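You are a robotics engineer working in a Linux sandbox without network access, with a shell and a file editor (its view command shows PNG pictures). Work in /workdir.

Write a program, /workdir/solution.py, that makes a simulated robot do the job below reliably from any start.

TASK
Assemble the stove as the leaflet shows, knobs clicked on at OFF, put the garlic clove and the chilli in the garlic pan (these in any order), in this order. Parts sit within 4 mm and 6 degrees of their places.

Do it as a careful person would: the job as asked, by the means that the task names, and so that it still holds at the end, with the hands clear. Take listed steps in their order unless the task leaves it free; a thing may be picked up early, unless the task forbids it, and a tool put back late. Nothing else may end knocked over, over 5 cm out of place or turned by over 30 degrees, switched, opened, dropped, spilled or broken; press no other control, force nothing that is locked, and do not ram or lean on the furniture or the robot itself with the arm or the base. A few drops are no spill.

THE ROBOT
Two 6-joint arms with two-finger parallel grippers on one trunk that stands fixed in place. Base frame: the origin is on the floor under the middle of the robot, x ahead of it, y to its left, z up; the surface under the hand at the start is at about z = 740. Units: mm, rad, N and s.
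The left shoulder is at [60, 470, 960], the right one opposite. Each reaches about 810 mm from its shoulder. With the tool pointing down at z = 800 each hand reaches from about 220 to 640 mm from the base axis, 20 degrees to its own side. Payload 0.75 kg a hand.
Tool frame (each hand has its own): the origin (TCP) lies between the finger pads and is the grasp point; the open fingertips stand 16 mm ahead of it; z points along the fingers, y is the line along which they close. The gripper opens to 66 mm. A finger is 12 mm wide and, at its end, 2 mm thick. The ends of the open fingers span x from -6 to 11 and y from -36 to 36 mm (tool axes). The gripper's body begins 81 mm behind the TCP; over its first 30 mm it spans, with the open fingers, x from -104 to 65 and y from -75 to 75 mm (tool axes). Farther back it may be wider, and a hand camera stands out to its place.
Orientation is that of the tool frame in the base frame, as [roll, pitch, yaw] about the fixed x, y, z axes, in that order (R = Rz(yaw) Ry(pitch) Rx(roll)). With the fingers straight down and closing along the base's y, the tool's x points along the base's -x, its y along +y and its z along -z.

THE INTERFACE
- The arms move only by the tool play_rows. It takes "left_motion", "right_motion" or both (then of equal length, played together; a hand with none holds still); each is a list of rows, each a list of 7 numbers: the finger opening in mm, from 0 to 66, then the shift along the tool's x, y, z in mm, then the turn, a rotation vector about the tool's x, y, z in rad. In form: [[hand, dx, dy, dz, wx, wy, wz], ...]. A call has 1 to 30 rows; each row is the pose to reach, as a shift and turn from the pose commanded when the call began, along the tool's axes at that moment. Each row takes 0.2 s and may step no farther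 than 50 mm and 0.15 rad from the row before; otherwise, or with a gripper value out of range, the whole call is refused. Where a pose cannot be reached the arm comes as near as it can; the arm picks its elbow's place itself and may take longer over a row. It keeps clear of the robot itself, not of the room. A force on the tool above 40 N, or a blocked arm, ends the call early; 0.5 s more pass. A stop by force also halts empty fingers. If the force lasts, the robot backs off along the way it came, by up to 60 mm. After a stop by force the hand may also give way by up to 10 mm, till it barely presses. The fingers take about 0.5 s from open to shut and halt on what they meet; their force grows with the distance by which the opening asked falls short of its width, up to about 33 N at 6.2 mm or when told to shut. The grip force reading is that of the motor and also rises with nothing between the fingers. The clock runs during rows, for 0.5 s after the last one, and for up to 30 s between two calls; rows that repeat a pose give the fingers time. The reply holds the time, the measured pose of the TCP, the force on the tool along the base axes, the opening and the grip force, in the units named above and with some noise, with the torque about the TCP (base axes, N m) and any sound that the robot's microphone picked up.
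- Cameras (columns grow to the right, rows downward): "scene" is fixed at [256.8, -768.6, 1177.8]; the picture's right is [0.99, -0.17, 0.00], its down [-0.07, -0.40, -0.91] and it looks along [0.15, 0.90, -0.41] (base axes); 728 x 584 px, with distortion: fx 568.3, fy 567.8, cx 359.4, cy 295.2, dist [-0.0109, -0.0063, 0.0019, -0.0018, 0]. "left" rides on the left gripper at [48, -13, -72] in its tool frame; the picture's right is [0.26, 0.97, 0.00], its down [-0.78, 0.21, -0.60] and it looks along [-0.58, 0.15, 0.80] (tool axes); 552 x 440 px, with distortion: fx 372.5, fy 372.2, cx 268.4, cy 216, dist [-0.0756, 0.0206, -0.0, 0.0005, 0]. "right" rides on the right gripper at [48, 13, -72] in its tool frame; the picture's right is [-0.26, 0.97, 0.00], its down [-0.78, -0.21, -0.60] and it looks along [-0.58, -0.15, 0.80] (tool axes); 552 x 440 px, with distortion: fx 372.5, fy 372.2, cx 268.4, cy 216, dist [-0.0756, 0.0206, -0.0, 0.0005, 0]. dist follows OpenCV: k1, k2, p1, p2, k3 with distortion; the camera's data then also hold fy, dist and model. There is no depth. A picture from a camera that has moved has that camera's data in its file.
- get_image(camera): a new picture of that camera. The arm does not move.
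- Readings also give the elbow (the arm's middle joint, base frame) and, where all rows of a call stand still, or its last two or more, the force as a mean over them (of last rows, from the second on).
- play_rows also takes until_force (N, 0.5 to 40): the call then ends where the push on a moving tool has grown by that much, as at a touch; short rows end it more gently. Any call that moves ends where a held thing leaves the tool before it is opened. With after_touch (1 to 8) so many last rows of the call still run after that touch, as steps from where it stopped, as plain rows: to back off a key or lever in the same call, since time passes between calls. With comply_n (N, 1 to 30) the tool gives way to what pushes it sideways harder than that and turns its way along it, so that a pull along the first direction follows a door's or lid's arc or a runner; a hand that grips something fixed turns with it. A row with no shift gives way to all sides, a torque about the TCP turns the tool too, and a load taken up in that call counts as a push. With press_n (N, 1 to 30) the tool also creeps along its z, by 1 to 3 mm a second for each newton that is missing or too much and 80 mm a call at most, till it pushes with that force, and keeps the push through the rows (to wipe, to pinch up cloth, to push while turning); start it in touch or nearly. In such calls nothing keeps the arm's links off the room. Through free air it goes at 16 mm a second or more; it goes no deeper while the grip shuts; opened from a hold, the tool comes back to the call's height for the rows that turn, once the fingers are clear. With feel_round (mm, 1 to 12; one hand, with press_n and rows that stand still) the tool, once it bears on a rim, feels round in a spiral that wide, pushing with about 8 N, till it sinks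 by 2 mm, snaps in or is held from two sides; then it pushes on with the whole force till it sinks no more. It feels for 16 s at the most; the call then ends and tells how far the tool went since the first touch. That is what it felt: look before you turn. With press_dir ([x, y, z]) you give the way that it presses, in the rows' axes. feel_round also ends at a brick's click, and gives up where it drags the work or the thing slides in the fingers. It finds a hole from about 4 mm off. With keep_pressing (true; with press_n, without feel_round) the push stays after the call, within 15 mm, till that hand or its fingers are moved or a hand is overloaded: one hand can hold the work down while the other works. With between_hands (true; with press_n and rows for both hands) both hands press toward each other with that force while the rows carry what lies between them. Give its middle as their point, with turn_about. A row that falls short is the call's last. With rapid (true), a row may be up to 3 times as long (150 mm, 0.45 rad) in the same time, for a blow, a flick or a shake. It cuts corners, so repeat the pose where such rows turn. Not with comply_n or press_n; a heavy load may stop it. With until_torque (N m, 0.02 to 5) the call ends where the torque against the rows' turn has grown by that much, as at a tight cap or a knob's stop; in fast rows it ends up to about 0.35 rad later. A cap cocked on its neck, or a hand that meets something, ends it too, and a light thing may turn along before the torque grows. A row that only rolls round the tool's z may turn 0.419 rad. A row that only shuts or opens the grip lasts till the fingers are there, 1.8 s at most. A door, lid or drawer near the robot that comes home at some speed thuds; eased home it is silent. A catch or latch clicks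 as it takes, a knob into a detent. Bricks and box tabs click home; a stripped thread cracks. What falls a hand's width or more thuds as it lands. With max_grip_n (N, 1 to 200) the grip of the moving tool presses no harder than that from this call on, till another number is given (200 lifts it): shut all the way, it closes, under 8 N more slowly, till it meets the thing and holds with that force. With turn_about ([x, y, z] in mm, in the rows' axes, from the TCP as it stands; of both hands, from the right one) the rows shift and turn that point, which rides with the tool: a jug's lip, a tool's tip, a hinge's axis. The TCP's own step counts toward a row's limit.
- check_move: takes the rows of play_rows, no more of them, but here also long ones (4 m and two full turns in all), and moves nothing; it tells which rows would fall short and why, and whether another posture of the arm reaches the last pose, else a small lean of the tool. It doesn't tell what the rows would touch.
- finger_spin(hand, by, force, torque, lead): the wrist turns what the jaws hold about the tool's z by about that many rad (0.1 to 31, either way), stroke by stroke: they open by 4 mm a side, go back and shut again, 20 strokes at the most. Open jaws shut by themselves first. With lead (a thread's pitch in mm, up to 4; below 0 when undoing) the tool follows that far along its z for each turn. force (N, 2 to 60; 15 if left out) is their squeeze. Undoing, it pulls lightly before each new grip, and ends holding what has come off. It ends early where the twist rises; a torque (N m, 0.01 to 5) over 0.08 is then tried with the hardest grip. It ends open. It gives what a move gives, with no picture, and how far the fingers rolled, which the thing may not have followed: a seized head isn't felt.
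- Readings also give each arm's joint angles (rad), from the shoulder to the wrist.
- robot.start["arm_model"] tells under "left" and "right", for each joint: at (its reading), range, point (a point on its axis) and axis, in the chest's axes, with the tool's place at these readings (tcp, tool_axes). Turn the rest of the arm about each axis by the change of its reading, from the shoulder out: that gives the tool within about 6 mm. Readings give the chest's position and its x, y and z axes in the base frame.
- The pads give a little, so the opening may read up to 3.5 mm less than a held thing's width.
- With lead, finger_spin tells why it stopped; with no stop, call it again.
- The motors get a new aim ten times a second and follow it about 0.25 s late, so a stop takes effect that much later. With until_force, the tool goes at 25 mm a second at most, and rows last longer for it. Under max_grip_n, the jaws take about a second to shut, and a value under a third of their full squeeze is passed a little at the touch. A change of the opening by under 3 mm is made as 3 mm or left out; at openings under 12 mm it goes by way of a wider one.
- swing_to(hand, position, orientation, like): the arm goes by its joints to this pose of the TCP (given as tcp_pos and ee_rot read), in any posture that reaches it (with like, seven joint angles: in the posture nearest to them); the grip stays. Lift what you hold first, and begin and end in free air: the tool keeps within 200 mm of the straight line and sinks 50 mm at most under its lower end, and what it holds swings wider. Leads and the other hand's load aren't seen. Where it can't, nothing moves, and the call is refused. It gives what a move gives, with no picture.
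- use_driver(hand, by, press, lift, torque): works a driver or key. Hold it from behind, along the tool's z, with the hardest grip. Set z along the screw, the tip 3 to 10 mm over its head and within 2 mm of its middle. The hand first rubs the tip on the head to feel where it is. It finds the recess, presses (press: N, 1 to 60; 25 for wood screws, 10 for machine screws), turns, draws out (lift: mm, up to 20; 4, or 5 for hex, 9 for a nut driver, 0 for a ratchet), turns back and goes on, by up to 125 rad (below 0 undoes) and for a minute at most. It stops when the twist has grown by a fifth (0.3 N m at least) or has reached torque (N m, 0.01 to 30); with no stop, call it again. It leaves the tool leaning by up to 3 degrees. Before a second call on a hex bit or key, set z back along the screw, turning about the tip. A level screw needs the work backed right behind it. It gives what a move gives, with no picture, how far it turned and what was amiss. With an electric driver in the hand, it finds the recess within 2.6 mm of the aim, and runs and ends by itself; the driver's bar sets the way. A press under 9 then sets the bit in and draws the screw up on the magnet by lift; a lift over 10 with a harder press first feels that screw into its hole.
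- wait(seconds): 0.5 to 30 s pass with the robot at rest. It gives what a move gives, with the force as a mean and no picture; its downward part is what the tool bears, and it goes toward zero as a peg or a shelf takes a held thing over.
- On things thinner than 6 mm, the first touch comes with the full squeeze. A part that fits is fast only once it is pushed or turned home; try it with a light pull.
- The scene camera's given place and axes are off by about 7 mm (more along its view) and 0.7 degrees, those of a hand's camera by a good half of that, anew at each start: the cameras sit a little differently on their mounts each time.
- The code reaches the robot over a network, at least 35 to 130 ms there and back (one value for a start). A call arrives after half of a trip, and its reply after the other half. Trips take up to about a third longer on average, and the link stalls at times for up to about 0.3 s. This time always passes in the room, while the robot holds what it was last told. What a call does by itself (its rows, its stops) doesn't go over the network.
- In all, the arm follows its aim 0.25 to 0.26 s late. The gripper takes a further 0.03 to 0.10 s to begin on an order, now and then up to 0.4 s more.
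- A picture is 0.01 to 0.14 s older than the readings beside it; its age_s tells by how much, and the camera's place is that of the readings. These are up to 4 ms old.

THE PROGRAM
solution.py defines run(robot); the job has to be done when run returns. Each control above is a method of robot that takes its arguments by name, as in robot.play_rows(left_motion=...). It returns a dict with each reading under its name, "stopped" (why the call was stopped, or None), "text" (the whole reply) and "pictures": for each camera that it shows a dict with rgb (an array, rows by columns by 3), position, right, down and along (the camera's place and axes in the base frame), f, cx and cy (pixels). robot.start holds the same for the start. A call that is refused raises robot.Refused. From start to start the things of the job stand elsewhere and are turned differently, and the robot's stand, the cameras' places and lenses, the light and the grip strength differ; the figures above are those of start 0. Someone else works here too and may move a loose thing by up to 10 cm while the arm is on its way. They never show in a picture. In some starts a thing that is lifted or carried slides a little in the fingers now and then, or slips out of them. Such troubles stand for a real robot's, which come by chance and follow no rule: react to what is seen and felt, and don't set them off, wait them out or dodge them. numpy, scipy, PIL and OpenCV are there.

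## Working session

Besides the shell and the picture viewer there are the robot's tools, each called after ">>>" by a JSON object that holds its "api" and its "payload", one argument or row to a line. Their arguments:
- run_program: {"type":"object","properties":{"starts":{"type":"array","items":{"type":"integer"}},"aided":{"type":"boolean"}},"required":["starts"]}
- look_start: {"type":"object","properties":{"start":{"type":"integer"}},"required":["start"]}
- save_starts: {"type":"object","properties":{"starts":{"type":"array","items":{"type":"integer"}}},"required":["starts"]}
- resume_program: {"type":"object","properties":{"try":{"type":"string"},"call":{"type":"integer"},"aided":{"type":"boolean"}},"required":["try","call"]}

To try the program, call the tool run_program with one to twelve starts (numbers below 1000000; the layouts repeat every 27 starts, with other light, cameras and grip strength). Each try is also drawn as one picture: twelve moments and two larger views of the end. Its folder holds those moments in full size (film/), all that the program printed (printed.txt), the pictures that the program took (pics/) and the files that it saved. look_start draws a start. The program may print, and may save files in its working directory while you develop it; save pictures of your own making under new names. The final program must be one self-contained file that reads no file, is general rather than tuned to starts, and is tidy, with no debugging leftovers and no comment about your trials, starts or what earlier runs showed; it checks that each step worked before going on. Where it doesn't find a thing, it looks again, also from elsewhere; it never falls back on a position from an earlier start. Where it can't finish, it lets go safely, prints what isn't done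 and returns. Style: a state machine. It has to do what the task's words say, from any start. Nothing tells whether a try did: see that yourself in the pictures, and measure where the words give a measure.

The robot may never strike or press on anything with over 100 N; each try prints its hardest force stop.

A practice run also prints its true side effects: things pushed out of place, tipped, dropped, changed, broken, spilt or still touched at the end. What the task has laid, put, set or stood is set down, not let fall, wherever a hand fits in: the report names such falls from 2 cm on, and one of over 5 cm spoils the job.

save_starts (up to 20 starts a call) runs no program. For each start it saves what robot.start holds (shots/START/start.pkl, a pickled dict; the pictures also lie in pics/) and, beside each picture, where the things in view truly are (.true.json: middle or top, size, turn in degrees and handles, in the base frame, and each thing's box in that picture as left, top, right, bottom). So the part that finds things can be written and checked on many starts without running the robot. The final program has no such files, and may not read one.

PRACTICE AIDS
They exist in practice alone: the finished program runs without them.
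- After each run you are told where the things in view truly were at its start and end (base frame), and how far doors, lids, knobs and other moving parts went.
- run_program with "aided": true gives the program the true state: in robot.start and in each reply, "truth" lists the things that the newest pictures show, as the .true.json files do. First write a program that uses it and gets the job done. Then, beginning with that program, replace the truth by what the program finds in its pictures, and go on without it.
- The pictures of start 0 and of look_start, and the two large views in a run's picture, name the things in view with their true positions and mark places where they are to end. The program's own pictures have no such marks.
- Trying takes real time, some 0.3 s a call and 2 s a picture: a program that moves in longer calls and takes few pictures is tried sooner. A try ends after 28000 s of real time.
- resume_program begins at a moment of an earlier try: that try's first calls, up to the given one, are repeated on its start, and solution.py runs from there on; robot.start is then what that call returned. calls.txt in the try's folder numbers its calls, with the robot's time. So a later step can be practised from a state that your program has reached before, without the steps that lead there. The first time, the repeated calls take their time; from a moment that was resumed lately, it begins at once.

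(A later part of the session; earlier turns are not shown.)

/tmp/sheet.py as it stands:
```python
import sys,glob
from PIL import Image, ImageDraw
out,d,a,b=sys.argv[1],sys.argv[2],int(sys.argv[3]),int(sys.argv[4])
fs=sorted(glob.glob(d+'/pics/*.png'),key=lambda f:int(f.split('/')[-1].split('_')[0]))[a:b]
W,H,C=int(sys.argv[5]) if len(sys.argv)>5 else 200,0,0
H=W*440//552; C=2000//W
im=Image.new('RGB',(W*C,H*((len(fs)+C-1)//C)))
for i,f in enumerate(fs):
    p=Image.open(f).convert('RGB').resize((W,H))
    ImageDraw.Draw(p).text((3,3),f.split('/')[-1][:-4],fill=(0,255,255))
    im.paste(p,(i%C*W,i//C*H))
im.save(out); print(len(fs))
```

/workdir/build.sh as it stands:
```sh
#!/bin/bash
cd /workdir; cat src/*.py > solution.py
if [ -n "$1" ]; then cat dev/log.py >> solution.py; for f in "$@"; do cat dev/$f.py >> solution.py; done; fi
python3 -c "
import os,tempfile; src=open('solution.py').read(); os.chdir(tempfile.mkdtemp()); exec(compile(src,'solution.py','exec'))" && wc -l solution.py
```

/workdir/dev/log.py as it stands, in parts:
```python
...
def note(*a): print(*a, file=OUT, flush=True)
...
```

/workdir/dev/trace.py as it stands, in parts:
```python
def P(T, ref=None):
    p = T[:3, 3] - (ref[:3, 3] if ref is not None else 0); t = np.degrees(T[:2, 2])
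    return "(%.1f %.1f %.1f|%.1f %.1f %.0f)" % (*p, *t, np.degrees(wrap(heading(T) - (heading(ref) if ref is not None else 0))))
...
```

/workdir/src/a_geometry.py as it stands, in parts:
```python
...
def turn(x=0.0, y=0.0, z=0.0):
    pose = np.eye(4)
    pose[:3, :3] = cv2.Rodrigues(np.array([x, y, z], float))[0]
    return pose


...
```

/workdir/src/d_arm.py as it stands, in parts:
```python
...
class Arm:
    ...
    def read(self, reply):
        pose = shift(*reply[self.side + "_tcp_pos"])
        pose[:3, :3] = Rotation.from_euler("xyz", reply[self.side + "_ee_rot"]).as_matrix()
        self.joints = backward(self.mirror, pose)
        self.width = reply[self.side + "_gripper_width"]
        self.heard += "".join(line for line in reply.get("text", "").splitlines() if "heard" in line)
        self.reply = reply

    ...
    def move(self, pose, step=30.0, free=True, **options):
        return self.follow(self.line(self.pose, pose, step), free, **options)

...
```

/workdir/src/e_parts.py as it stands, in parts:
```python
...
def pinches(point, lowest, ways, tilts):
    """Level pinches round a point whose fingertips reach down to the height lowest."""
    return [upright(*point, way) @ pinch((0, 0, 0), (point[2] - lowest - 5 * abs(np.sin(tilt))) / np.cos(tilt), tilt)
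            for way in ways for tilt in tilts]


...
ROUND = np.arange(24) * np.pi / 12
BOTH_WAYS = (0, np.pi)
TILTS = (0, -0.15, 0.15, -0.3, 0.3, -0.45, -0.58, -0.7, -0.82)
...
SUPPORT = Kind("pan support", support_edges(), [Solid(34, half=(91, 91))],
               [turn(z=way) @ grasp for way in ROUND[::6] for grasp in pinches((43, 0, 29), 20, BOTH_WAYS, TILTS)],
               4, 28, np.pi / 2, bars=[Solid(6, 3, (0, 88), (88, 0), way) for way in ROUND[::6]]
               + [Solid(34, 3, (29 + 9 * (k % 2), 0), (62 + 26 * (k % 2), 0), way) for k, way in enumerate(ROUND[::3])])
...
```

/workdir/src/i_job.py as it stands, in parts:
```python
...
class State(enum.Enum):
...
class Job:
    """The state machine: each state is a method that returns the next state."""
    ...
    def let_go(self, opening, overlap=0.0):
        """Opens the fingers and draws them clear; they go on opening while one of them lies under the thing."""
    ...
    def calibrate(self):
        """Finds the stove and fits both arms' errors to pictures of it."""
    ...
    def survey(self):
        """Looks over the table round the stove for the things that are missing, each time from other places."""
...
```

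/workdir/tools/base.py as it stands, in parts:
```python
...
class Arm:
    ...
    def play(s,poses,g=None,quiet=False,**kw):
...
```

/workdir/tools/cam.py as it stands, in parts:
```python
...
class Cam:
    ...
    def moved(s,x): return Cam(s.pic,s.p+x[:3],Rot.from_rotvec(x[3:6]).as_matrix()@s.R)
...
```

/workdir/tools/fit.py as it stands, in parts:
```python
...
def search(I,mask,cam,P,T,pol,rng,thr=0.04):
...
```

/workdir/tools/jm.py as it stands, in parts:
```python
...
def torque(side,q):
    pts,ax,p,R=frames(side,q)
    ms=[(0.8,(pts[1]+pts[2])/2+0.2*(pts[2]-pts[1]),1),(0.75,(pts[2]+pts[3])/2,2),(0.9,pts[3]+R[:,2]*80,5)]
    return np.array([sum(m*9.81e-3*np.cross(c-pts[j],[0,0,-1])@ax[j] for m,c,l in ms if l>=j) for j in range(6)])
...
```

View /tmp/s.png

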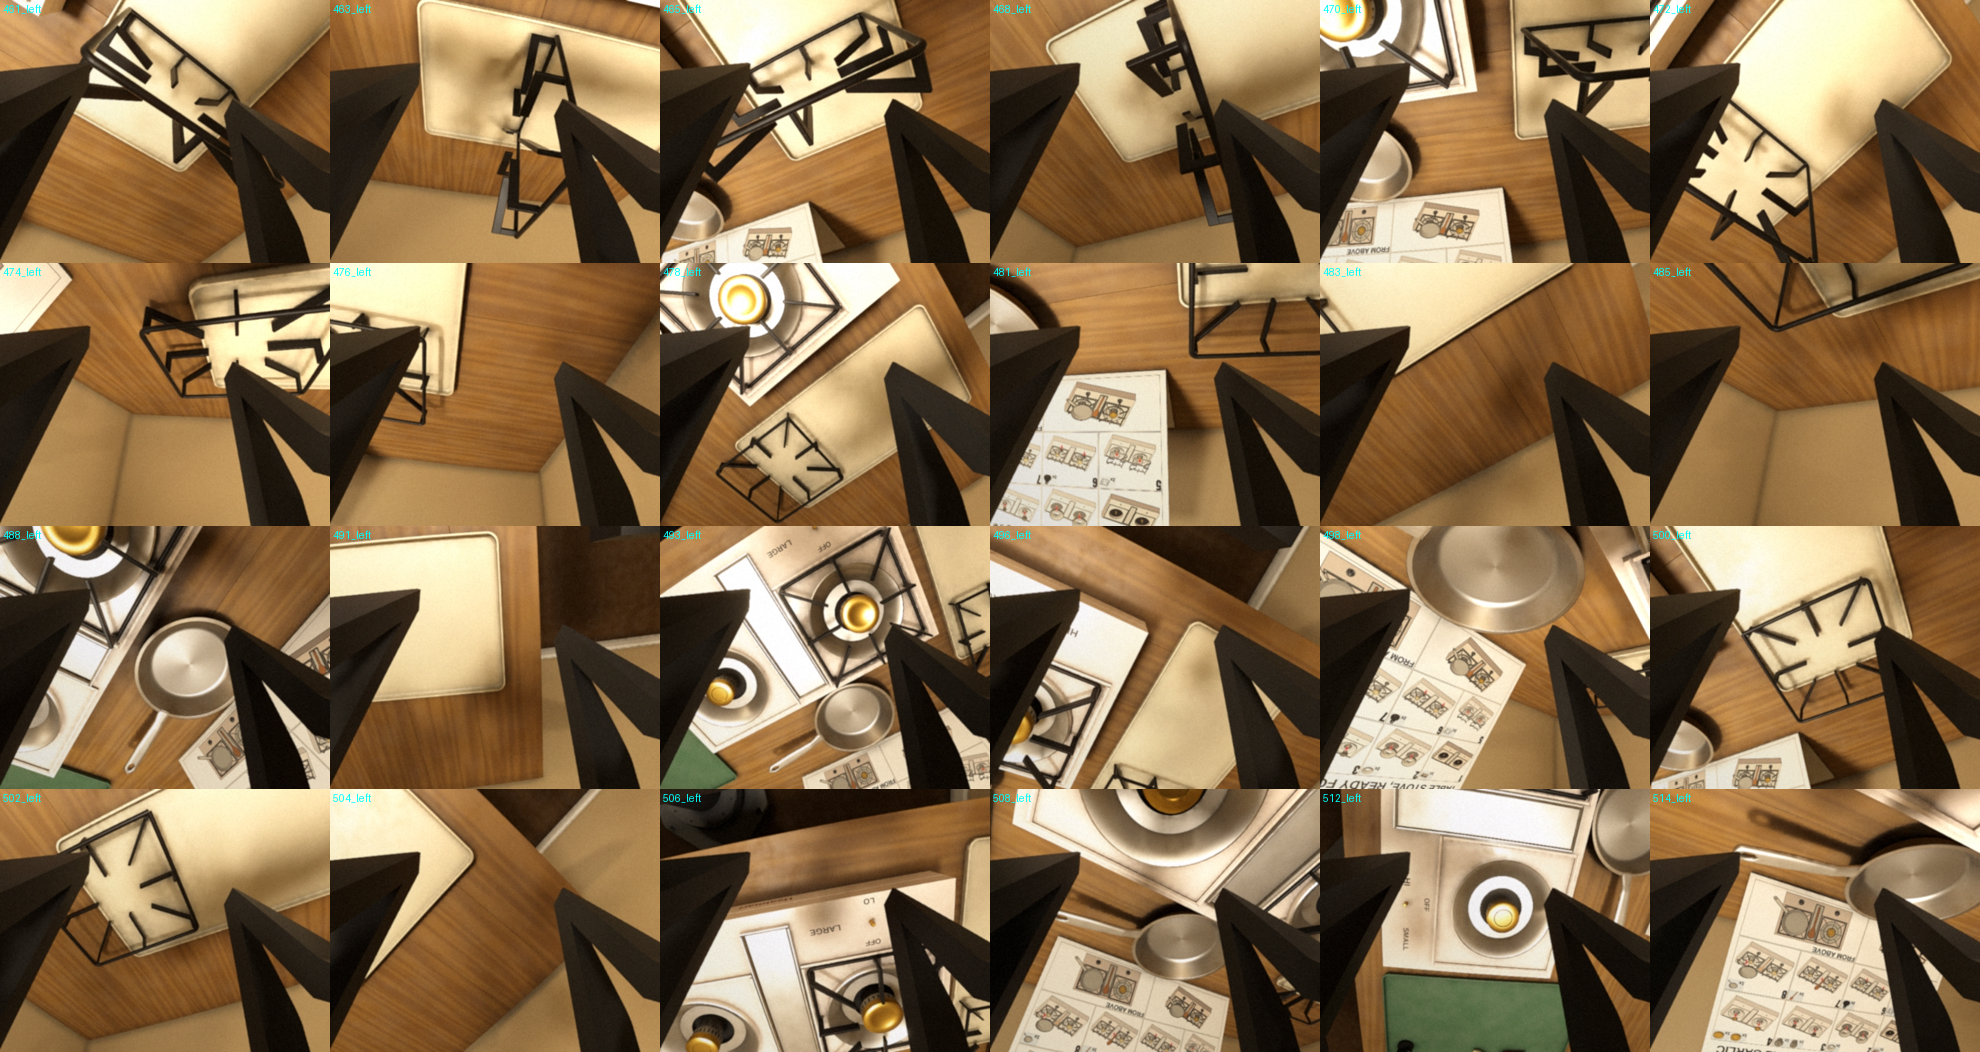

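```bash
cd /workdir; cat > solution.py <<'E'
def run(robot):
    def show(o):
        p = robot.get_image(camera="left")
        print(o["clock"], o["left_tcp_pos"], o["left_gripper_width"], o["stopped"], [(t["centre"], t["tilt"], t["foot_top_z"]) for t in p.get("truth", []) if "support" in t["name"]])
    show(robot.start)
    show(robot.play_rows(left_motion=[[0, 0, 0, -13 * (k + 1), 0, 0, 0] for k in range(11)]))
    for sign in (1, -1, 1, -1):
        show(robot.play_rows(left_motion=[[0, 0, -sign * 13 * (k + 1), 0, 0, 0, 0] for k in range(8)]))
E
```

```text
(no output)
```

>>> {"api": "resume_program", "payload": {
  "try": "043_start960",
  "call": 402,
  "aided": true
}}

```text
start 960: the program ran to its end; ended at 786 s after 11 calls; force stops 0; side effects: ts grate0 is still touched; picture: runs/048_start960/film.png
truly, at the start (base frame, mm): table stove body middle [460.0, 276.0, 780.0], turned -91.0 degrees; drip bowl middle [633.0, -109.0, 757.0], turned -90.0 degrees; large burner head middle [336.0, -64.0, 766.0], turned -90.0 degrees; large burner cap middle [438.0, -226.0, 749.0], turned -90.0 degrees; pan support middle [611.0, 679.0, 761.0], turned -92.0 degrees; drip bowl middle [461.0, -109.0, 757.0], turned -90.0 degrees; small burner head middle [673.0, -229.0, 766.0], turned -90.0 degrees; small burner cap middle [336.0, -144.0, 749.0], turned -90.0 degrees; pan support middle [403.0, 687.0, 761.0], turned -92.0 degrees; stirring spoon middle [583.0, -292.0, 757.0], turned -90.0 degrees; garlic pan middle [707.0, 241.0, 770.0], turned -90.0 degrees; stove knob middle [336.0, -219.0, 756.0], turned -65.0 degrees; stove knob middle [336.0, -284.0, 756.0], turned -130.0 degrees; garlic clove middle [509.0, -229.0, 753.0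], turned -20.0 degrees; pan top [707.0, 305.0, 744.0], turned -90.0 degrees; chilli middle [594.0, -227.0, 752.0], turned 5.0 degrees
truly, at the end (base frame, mm): table stove body middle [460.0, 276.0, 780.0], turned -91.0 degrees; drip bowl middle [496.0, 147.0, 805.0], turned -73.0 degrees; large burner head middle [497.0, 405.0, 807.0], turned -30.0 degrees; large burner cap middle [497.0, 406.0, 827.0], turned -165.0 degrees; pan support middle [599.0, 683.0, 913.0], turned -91.0 degrees; drip bowl middle [497.0, 403.0, 805.0], turned -44.0 degrees; pan support middle [496.0, 405.0, 827.0], turned -91.0 degrees; stirring spoon middle [583.0, -292.0, 757.0], turned -90.0 degrees; garlic pan middle [707.0, 241.0, 770.0], turned -90.0 degrees; stove knob middle [336.0, -219.0, 756.0], turned -65.0 degrees; stove knob middle [336.0, -284.0, 756.0], turned -130.0 degrees; garlic clove middle [509.0, -229.0, 753.0], turned -20.0 degrees; chilli middle [594.0, -228.0, 752.0], turned 5.0 degrees; grate tray middle [507.0, 683.0, 746.0], turned -92.0 degrees; dishcloth middle [414.0, -503.0, 753.0], its own corners [[555.0, -469.0, 741.0], [495.0, -614.0, 741.0], [299.0, -498.0, 741.0], [350.0, -342.0, 741.0]], 41% lying open; burner parts tray middle [508.0, -174.0, 746.0], turned -90.0 degrees
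773.9 [566.4, 681.2, 787.1] 3.7 None [([608.0, 678.0, 769.0], 5, [744.0, 794.0]), ([496.0, 405.0, 827.0], 0, [810.0, 844.0])]
776.7 [565.3, 681.7, 930.3] 3.7 None [([603.0, 678.0, 902.0], 18, [858.0, 946.0]), ([496.0, 405.0, 827.0], 0, [810.0, 844.0])]
778.9 [566.3, 584.7, 940.4] 3.7 None [([604.0, 583.0, 912.0], 17, [867.0, 956.0]), ([496.0, 405.0, 827.0], 0, [810.0, 844.0])]
781.1 [565.2, 685.7, 947.6] 3.7 None [([603.0, 683.0, 920.0], 17, [876.0, 964.0]), ([496.0, 405.0, 827.0], 0, [810.0, 844.0])]
783.3 [565.7, 585.1, 940.7] 3.7 None [([601.0, 583.0, 907.0], 24, [853.0, 960.0]), ([496.0, 405.0, 827.0], 0, [810.0, 844.0])]
785.5 [565.6, 685.1, 948.7] 3.7 None [([599.0, 683.0, 913.0], 28, [854.0, 971.0]), ([496.0, 405.0, 827.0], 0, [810.0, 844.0])]
```

```bash
cd /workdir; ./build.sh; python3 /tmp/sheet.py /tmp/s.png runs/048_start960 0 6 660; sed -n 148,160p runs/044_start960/out.txt | cut -c1-200
```

```text
2025 solution.py
6
#363 t=667 PLAN pan support over the large burner try 1 left cost 0.6 tilt 0 from (-60.5 410.4 741.5|0.0 0.3 88) to (35.0 130.0 810.0|0.0 0.0 90) 
   #365 track d[0. 0. 0.] 0.95 (-60.5 410.3 742.1|-0.1 0.4 88) was (-0.1 0.2 -0.6|0.0 0.3 -0) T(-64 410 761|0 -91)
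   #371 grasp CARRY w 3.7 27.5 (-0.0 -0.2 1.8|-0.1 -0.1 0)
   #374 load d[0. 0. 0.] 0.76  slid (0.2 -2.0 -0.8|0.2 3.9 0) at (33.9 128.2 834.4|-3.7 0.4 90) T(32 129 851|4 -90) w 3.7
     #375 bring 13: (-0.5 -1.1 12.4|0.1 -0.2 -0) [-6.6, 1.2, -2.8]
   #376 load d[0. 0. 0.] 0.87  slid (0.6 -2.1 -1.2|0.0 4.2 -0) at (34.2 129.3 822.3|-0.3 -0.3 89) T(34 129 839|1 -90) w 3.7
     #381 bring 10: (-1.0 0.6 10.1|0.3 -0.3 0) [2.0, 0.3, -4.9]
     #382 bring 4: (0.2 -0.1 3.5|0.1 -0.1 0) [-0.3, -0.3, -1.4]
     #383 bring 0: (0.4 0.1 0.6|0.1 -0.1 0) [0.5, -0.6, 2.2]
     #384 bring -3: (0.7 0.1 -0.5|-0.0 -0.1 0) [2.7, 1.0, 8.3]
   #388 track d[0. 0. 0.] 0.71 (36.1 130.3 808.7|-0.2 -0.3 90) was (-0.4 -0.2 1.3|0.0 0.0 -0) T(35 130 827|0 -89)
   CHECK done 0.41
#388 PLAN -> State.REVIEW pan support over the small burner
```

View /tmp/s.png

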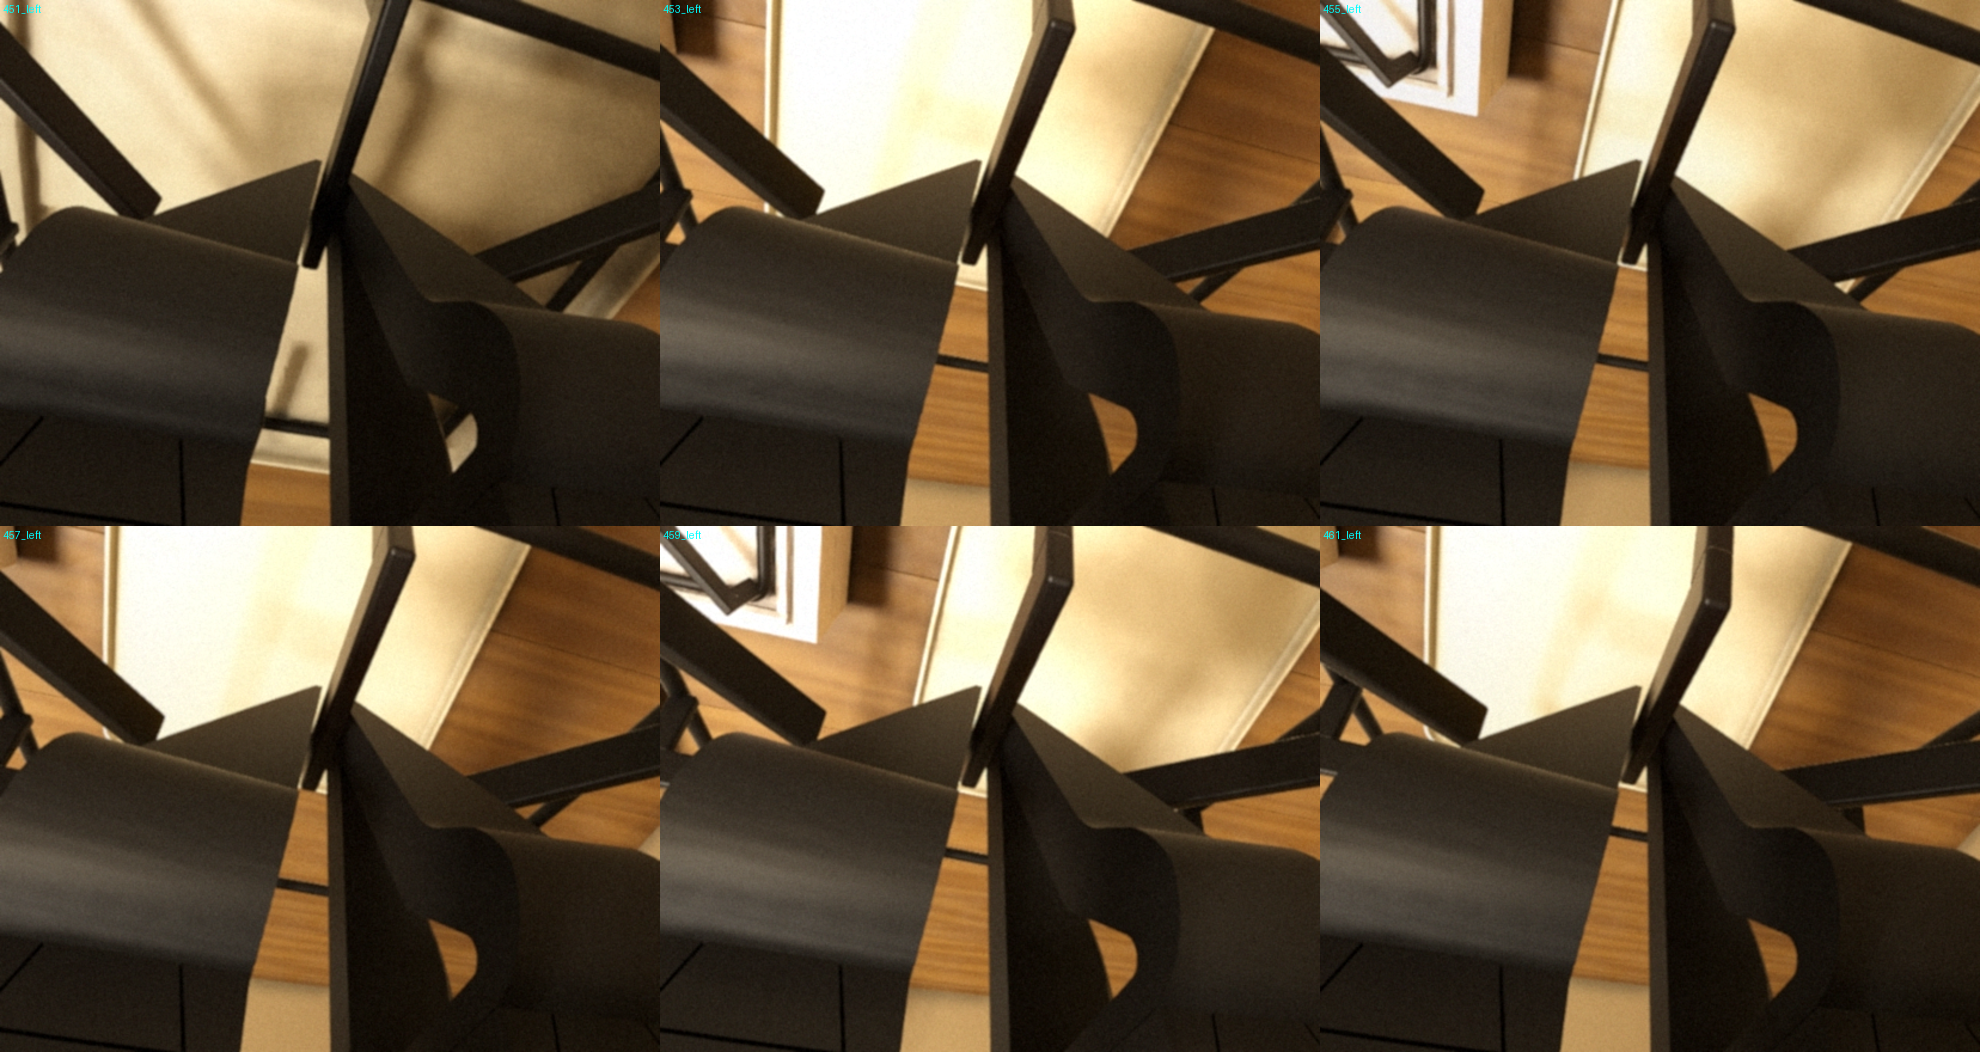

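```bash
cd /workdir; cat > /tmp/slid2.py <<'E'
import glob,re,collections,numpy as np
rows=[]
for d in sorted(glob.glob('/workdir/runs/0*_start*')):
    if int(d.split('/')[-1][:3])<17: continue
    try: T=open(d+'/out.txt').read(); L=T.split('\n')
    except Exception: continue
    if 'DROP' in T: continue
    kind=None; first=False
    for l in L:
        m=re.search(r'PLAN (.*) try \d.* tilt (\d+)',l)
        if m: kind=m.group(1); tl=int(m.group(2))
        m=re.search(r'grasp CARRY w (\S+) (\S+) \((\S+) (\S+) (\S+)\|',l)
        if m: f=float(m.group(2)); dz=float(m.group(5)); first=True
        m=re.search(r'load d.*slid \((\S+) (\S+) (\S+)\|.*T\(\S+ \S+ \S+\|(\d+)',l)
        if m and first and 'support' in kind:
            first=False; rows.append((f,int(m.group(4)),tl,dz,'left the tool' in T,d.split('/')[-1]))
a=np.array([r[:5] for r in rows],float)
for lo in np.arange(24,40,1.5):
    s=a[(a[:,0]>=lo)&(a[:,0]<lo+1.5)]
    if len(s): print(lo,len(s),'droops',sorted(s[:,1].astype(int).tolist())[::-1][:14])
print(collections.Counter(a[:,2]))
for r in rows:
    if r[1]>=3: print(r)
E
python3 /tmp/slid2.py; grep -n "FINGER_HULL\|TIPS_Z\|PADS_X" src/[abc]*.py | head; grep -n -A8 "^FINGER_HULL" src/*.py | cut -c1-170
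```

```text
25.5 3 droops [1, 0, 0]
27.0 5 droops [4, 2, 0, 0, 0]
28.5 11 droops [1, 1, 1, 1, 0, 0, 0, 0, 0, 0, 0]
30.0 4 droops [6, 1, 0, 0]
31.5 69 droops [5, 5, 5, 4, 4, 4, 4, 2, 1, 1, 1, 1, 1, 1]
33.0 96 droops [13, 8, 7, 7, 6, 6, 5, 5, 5, 5, 3, 2, 1, 1]
Counter({np.float64(0.0): 185, np.float64(1.0): 2, np.float64(2.0): 1})
(32.5, 5, 1, -0.7, True, '018_start6')
(32.9, 4, 0, -0.2, True, '018_start9')
(33.0, 7, 0, 1.1, True, '021_start38')
(32.6, 5, 0, -0.5, True, '021_start6')
(33.4, 6, 0, 0.9, True, '026_start101')
(33.3, 5, 0, -0.1, False, '029_start123')
(33.3, 7, 0, 2.0, False, '029_start133')
(33.0, 8, 0, 0.6, False, '034_start141')
(33.1, 5, 0, 0.1, False, '034_start142')
(32.9, 5, 0, -0.6, False, '034_start149')
(31.1, 6, 0, 0.2, False, '034_start151')
(32.9, 4, 0, -0.2, False, '035_start157')
(32.5, 4, 0, 1.1, False, '035_start171')
(33.3, 5, 0, -0.3, True, '035_start172')
(33.3, 13, 0, 3.3, False, '035_start177')
(33.0, 3, 0, 1.8, False, '036_start166')
(33.0, 5, 0, 1.7, False, '036_start187')
(33.1, 6, 0, 0.1, False, '038_start207')
(32.8, 4, 0, -1.4, True, '038_start225')
(27.5, 4, 0, 1.8, True, '044_start960')
src/c_stove.py:52:PADS_X, TIPS_Z = 1.8, 14.0
src/c_stove.py:56:FINGER_HULL = np.r_[FINGER_OUTLINE, [(19, 28, -40), (19, 5, -40), (-23, 6, -42), (-23, 30, -42), (29, 7, -62),
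src/c_stove.py:56:FINGER_HULL = np.r_[FINGER_OUTLINE, [(19, 28, -40), (19, 5, -40), (-23, 6, -42), (-23, 30, -42), (29, 7, -62),
src/c_stove.py-57-                                     (29, 28, -62), (-28, 9, -75), (-28, 28, -75)]]
src/c_stove.py-58-
src/c_stove.py-59-
src/c_stove.py-60-def finger_pair(points, opening):
src/c_stove.py-61-    return [(points + [0, opening / 2, 0]) * [1, side, 1] for side in (1, -1)]
src/c_stove.py-62-
src/c_stove.py-63-
src/c_stove.py-64-def finger_edges(opening):
```

```bash
cd /workdir; cat > dev/torque.py <<'E'
def _missing(self):
    known = [thing.kind.name for thing in self.scene.things if thing.headed]
    return [SUPPORT] if known.count(SUPPORT.name) < 2 else []
Job.missing = _missing
def tilt_of(thing):
    ROBOT.get_image(camera="left")
    ts = [t for t in ROBOT.truth if t["name"] == "pan support"]
    return max(ts, key=lambda t: t["centre"][2])["tilt"]
def main(robot):
    job = Job(robot); job.steps = job.steps[6:7]; job.steps[0].reviewed = True
    job.calibrate(); job.survey()
    for r, lowest in [(43, 20), (43, 23), (43, 17), (43, 14), (43, 11), (43, 8), (40, 20), (40, 14), (38, 14), (43, 20), (43, 14)]:
        SUPPORT.grasps = [turn(z=way) @ grasp for way in ROUND[::6] for grasp in pinches((r, 0, 29), lowest, BOTH_WAYS, TILTS)]
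        job.steps[0].tries = 0; job.steps[0].picks = []
        state = State.PLAN
        while state not in (State.CARRY, State.FINISH): state = getattr(job, state.name.lower())()
        arm = job.arm; down = arm.pose; w = arm.width
        arm.move(moved(down, (0, 0, 45)), 5.0); out = [(200, tilt_of(None))]
        for f in (26, 23, 20, 18, 16, 14, 12, 10, 8, 6):
            arm.play([arm.command] * 5, max_grip_n=f); out.append((f, tilt_of(None)))
            if out[-1][1] > 3: break
        note("RESULT", r, lowest, "w", w, P(job.move.grasp @ job.held), out)
        arm.play([arm.command] * 3, max_grip_n=200)
        arm.move(down, 5.0, free=False); job.let_go(28)
E
./build.sh trace torque
```

```text
2169 solution.py
```

>>> {"api": "run_program", "payload": {
  "starts": [0,960,3],
  "aided": true
}}

```text
start 0: the program ran to its end; ended at 485 s after 283 calls; force stops 0; side effects: none; picture: runs/049_start0/film.png
truly, at the start (base frame, mm): table stove body middle [429.0, 287.0, 780.0], turned -89.0 degrees; drip bowl middle [627.0, -80.0, 757.0], turned -91.0 degrees; large burner head middle [330.0, -31.0, 766.0], turned -91.0 degrees; large burner cap middle [430.0, -194.0, 749.0], turned -91.0 degrees; pan support middle [605.0, 669.0, 761.0], turned -93.0 degrees; drip bowl middle [455.0, -78.0, 757.0], turned -91.0 degrees; small burner head middle [665.0, -200.0, 766.0], turned -91.0 degrees; small burner cap middle [329.0, -111.0, 749.0], turned -91.0 degrees; pan support middle [397.0, 679.0, 761.0], turned -93.0 degrees; stirring spoon middle [575.0, -262.0, 757.0], turned -91.0 degrees; garlic pan middle [717.0, 193.0, 770.0], turned -91.0 degrees; stove knob middle [328.0, -186.0, 756.0], turned -66.0 degrees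; stove knob middle [327.0, -251.0, 756.0], turned -131.0 degrees; garlic clove middle [501.0, -198.0, 753.0], turned -21.0 degrees; pan top [717.0, 257.0, 744.0], turned -91.0 degrees; chilli middle [586.0, -198.0, 752.0], turned 4.0 degrees
truly, at the end (base frame, mm): table stove body middle [429.0, 287.0, 780.0], turned -89.0 degrees; drip bowl middle [627.0, -80.0, 757.0], turned -91.0 degrees; large burner head middle [330.0, -31.0, 766.0], turned -91.0 degrees; large burner cap middle [430.0, -194.0, 749.0], turned -91.0 degrees; pan support middle [599.0, 674.0, 761.0], turned -91.0 degrees; drip bowl middle [455.0, -78.0, 757.0], turned -91.0 degrees; small burner head middle [665.0, -200.0, 766.0], turned -91.0 degrees; small burner cap middle [329.0, -111.0, 749.0], turned -91.0 degrees; pan support middle [397.0, 679.0, 761.0], turned -93.0 degrees; stirring spoon middle [575.0, -262.0, 757.0], turned -91.0 degrees; garlic pan middle [717.0, 193.0, 770.0], turned -91.0 degrees; stove knob middle [328.0, -186.0, 756.0], turned -66.0 degrees; stove knob middle [327.0, -251.0, 756.0], turned -131.0 degrees; garlic clove middle [501.0, -198.0, 753.0], turned -21.0 degrees; pan top [717.0, 257.0, 744.0], turned -91.0 degrees; chilli middle [586.0, -198.0, 752.0], turned 4.0 degrees
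CRASH y", line 2167, in main
    note("RESULT", r, lowest, "w", w, P(job.move.grasp @ job.held), out)
                                        ~~~~~~~~~~~~~~~^~~~~~~~~~
ValueError: matmul: Input operand 1 does not have enough dimensions (has 0, gufunc core with signature (n?,k),(k,m?)->(n?,m?) requires 1)

start 960: the program ran to its end; ended at 532 s after 309 calls; force stops 0; side effects: none; picture: runs/049_start960/film.png
truly, at the start (base frame, mm): table stove body middle [460.0, 276.0, 780.0], turned -91.0 degrees; drip bowl middle [633.0, -109.0, 757.0], turned -90.0 degrees; large burner head middle [336.0, -64.0, 766.0], turned -90.0 degrees; large burner cap middle [438.0, -226.0, 749.0], turned -90.0 degrees; pan support middle [611.0, 679.0, 761.0], turned -92.0 degrees; drip bowl middle [461.0, -109.0, 757.0], turned -90.0 degrees; small burner head middle [673.0, -229.0, 766.0], turned -90.0 degrees; small burner cap middle [336.0, -144.0, 749.0], turned -90.0 degrees; pan support middle [403.0, 687.0, 761.0], turned -92.0 degrees; stirring spoon middle [583.0, -292.0, 757.0], turned -90.0 degrees; garlic pan middle [707.0, 241.0, 770.0], turned -90.0 degrees; stove knob middle [336.0, -219.0, 756.0], turned -65.0 degrees; stove knob middle [336.0, -284.0, 756.0], turned -130.0 degrees; garlic clove middle [509.0, -229.0, 753.0], turned -20.0 degrees; pan top [707.0, 305.0, 744.0], turned -90.0 degrees; chilli middle [594.0, -227.0, 752.0], turned 5.0 degrees
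truly, at the end (base frame, mm): table stove body middle [460.0, 276.0, 780.0], turned -91.0 degrees; drip bowl middle [633.0, -109.0, 757.0], turned -90.0 degrees; large burner head middle [336.0, -64.0, 766.0], turned -90.0 degrees; large burner cap middle [438.0, -226.0, 749.0], turned -90.0 degrees; pan support middle [598.0, 684.0, 761.0], turned -93.0 degrees; drip bowl middle [461.0, -109.0, 757.0], turned -90.0 degrees; small burner head middle [673.0, -229.0, 766.0], turned -90.0 degrees; small burner cap middle [336.0, -144.0, 749.0], turned -90.0 degrees; pan support middle [404.0, 687.0, 761.0], turned -92.0 degrees; stirring spoon middle [583.0, -292.0, 757.0], turned -90.0 degrees; garlic pan middle [707.0, 241.0, 770.0], turned -90.0 degrees; stove knob middle [336.0, -219.0, 756.0], turned -65.0 degrees; stove knob middle [336.0, -284.0, 756.0], turned -130.0 degrees; garlic clove middle [509.0, -229.0, 753.0], turned -20.0 degrees; chilli middle [594.0, -227.0, 752.0], turned 5.0 degrees; grate tray middle [507.0, 683.0, 746.0], turned -92.0 degrees
CRASH y", line 2167, in main
    note("RESULT", r, lowest, "w", w, P(job.move.grasp @ job.held), out)
                                        ~~~~~~~~~~~~~~~^~~~~~~~~~
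ValueError: matmul: Input operand 1 does not have enough dimensions (has 0, gufunc core with signature (n?,k),(k,m?)->(n?,m?) requires 1)

start 3: the program ran to its end; ended at 584 s after 337 calls; force stops 0; side effects: none; picture: runs/049_start3/film.png
truly, at the start (base frame, mm): table stove body middle [397.0, 248.0, 780.0], turned -94.0 degrees; drip bowl middle [584.0, -139.0, 757.0], turned -94.0 degrees; large burner head middle [291.0, -74.0, 766.0], turned -94.0 degrees; large burner cap middle [382.0, -243.0, 749.0], turned -94.0 degrees; pan support middle [551.0, 636.0, 761.0], turned -89.0 degrees; drip bowl middle [413.0, -128.0, 757.0], turned -94.0 degrees; small burner head middle [616.0, -262.0, 766.0], turned -94.0 degrees; small burner cap middle [286.0, -154.0, 749.0], turned -94.0 degrees; pan support middle [343.0, 633.0, 761.0], turned -89.0 degrees; stirring spoon middle [522.0, -319.0, 757.0], turned -94.0 degrees; garlic pan middle [660.0, 176.0, 770.0], turned -90.0 degrees; stove knob middle [281.0, -229.0, 756.0], turned -69.0 degrees; stove knob middle [276.0, -294.0, 756.0], turned -134.0 degrees; garlic clove middle [452.0, -250.0, 753.0], turned -24.0 degrees; pan top [660.0, 240.0, 744.0], turned -90.0 degrees; chilli middle [537.0, -255.0, 752.0], turned 1.0 degrees
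truly, at the end (base frame, mm): table stove body middle [397.0, 248.0, 780.0], turned -94.0 degrees; drip bowl middle [584.0, -139.0, 757.0], turned -94.0 degrees; large burner head middle [291.0, -74.0, 766.0], turned -94.0 degrees; large burner cap middle [382.0, -243.0, 749.0], turned -94.0 degrees; pan support middle [538.0, 642.0, 761.0], turned -90.0 degrees; drip bowl middle [413.0, -128.0, 757.0], turned -94.0 degrees; small burner head middle [616.0, -262.0, 766.0], turned -94.0 degrees; small burner cap middle [286.0, -154.0, 749.0], turned -94.0 degrees; pan support middle [343.0, 633.0, 761.0], turned -89.0 degrees; stirring spoon middle [522.0, -319.0, 757.0], turned -94.0 degrees; garlic pan middle [660.0, 176.0, 770.0], turned -90.0 degrees; stove knob middle [281.0, -229.0, 756.0], turned -69.0 degrees; stove knob middle [276.0, -294.0, 756.0], turned -134.0 degrees; garlic clove middle [452.0, -250.0, 753.0], turned -24.0 degrees; chilli middle [537.0, -255.0, 752.0], turned 1.0 degrees; grate tray middle [447.0, 635.0, 746.0], turned -89.0 degrees
```

```bash
cd /workdir; ./build.sh; for d in $(ls -d runs/* | tail -3); do echo $d; grep "RESULT\|STOP\|Error" $d/out.txt | cut -c1-220; done
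```

```text
2025 solution.py
runs/049_start0
RESULT 43 20 w 3.6 (-0.0 -1.5 1.0|0.2 0.0 0) [(200, 1), (26, 1), (23, 6)]
RESULT 43 23 w 3.6 (0.0 1.0 1.0|-0.0 0.2 0) [(200, 1), (26, 1), (23, 1), (20, 0), (18, 0), (16, 1), (14, 14)]
RESULT 43 17 w 3.6 (-0.0 -0.2 1.0|-0.1 0.1 -0) [(200, 0), (26, 0), (23, 19)]
RESULT 43 14 w 1.9 (-0.0 -0.2 -0.6|0.1 0.0 -0) [(200, 1), (26, 1), (23, 21)]
RESULT 43 11 w 1.3 (-0.0 -1.0 -0.5|-0.0 0.3 -0) [(200, 1), (26, 1), (23, 0), (20, 0), (18, 0), (16, 0), (14, 22)]
    note("RESULT", r, lowest, "w", w, P(job.move.grasp @ job.held), out)
ValueError: matmul: Input operand 1 does not have enough dimensions (has 0, gufunc core with signature (n?,k),(k,m?)->(n?,m?) requires 1)
runs/049_start3
RESULT 43 20 w 3.6 (0.2 -0.0 -0.0|0.0 0.1 -0) [(200, 1), (26, 0), (23, 3), (20, 3), (18, 3), (16, 19)]
RESULT 43 23 w 3.6 (0.8 -0.0 -0.4|-0.4 -0.1 -0) [(200, 1), (26, 1), (23, 0), (20, 0), (18, 0), (16, 20)]
RESULT 43 17 w 3.6 (-0.5 0.0 0.7|0.0 -0.0 -0) [(200, 8), (26, 8)]
RESULT 43 14 w 2.0 (0.5 -0.0 0.1|0.0 -0.0 -0) [(200, 20), (26, 20)]
RESULT 43 11 w 1.7 (-0.7 0.0 -1.2|0.1 0.0 0) [(200, 19), (26, 20)]
RESULT 43 8 w 1.7 (-0.3 0.0 -1.6|0.1 0.2 0) [(200, 14), (26, 15)]
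RESULT 40 20 w 3.6 (0.9 -0.0 0.1|-0.3 -0.2 0) [(200, 1), (26, 1), (23, 1), (20, 0), (18, 0), (16, 13)]
RESULT 40 14 w 2.0 (1.9 -0.0 0.8|-0.1 -0.1 0) [(200, 20), (26, 21)]
RESULT 38 14 w 3.6 (-2.9 0.0 -0.5|0.5 0.1 -0) [(200, 18), (26, 18)]
RESULT 43 20 w 3.6 (-0.8 0.0 -1.4|0.2 0.1 -0) [(200, 1), (26, 1), (23, 0), (20, 0), (18, 0), (16, 17)]
RESULT 43 14 w 3.6 (-1.5 0.0 -1.4|0.4 0.2 0) [(200, 9), (26, 10)]
runs/049_start960
RESULT 43 20 w 3.7 (0.0 0.0 0.6|0.3 -0.1 0) [(200, 2), (26, 2), (23, 2), (20, 16)]
RESULT 43 23 w 3.7 (-0.0 -1.2 -0.3|-0.1 0.3 -0) [(200, 1), (26, 1), (23, 1), (20, 4)]
RESULT 43 17 w 3.7 (0.0 1.5 -0.2|0.2 -0.2 0) [(200, 14), (26, 14)]
RESULT 43 14 w 1.9 (-0.0 -0.2 0.4|0.1 0.2 0) [(200, 19), (26, 20)]
RESULT 43 11 w 1.1 (2.2 -0.0 1.0|-0.2 0.1 0) [(200, 0), (26, 0), (23, 0), (20, 0), (18, 0), (16, 0), (14, 0), (12, 0), (10, 0), (8, 0), (6, 0)]
    note("RESULT", r, lowest, "w", w, P(job.move.grasp @ job.held), out)
ValueError: matmul: Input operand 1 does not have enough dimensions (has 0, gufunc core with signature (n?,k),(k,m?)->(n?,m?) requires 1)
```

```bash
cd /workdir; python3 - <<'E'
s=open('dev/torque.py').read()
a=s.index('[(43, 20)'); b=s.index(']:',a)
s=s[:a]+'[(43, 19), (43, 21.5), (43, 23), (43, 24.5), (43, 26), (43, 28), (43, 30), (40, 21.5), (40, 23), (40, 24.5), (40, 26), (38, 23), (38, 26)'+s[b:]
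s=s.replace("        arm = job.arm; down","        if job.held is None: note('RESULT none', r, lowest); continue\n        arm = job.arm; down").replace("(26, 23, 20, 18, 16, 14, 12, 10, 8, 6)","(24, 21, 19, 17, 15, 13, 11, 9)").replace('job.held), out)','job.held), "first", out[0][1], "sank at", out[-1])').replace("arm.move(down, 5.0, free=False); job.let_go(28)","arm.move(down, 5.0, free=False); job.let_go(28); job.setbacks = 0")
open('dev/torque.py','w').write(s)
E
./build.sh trace torque
```

```text
2170 solution.py
```

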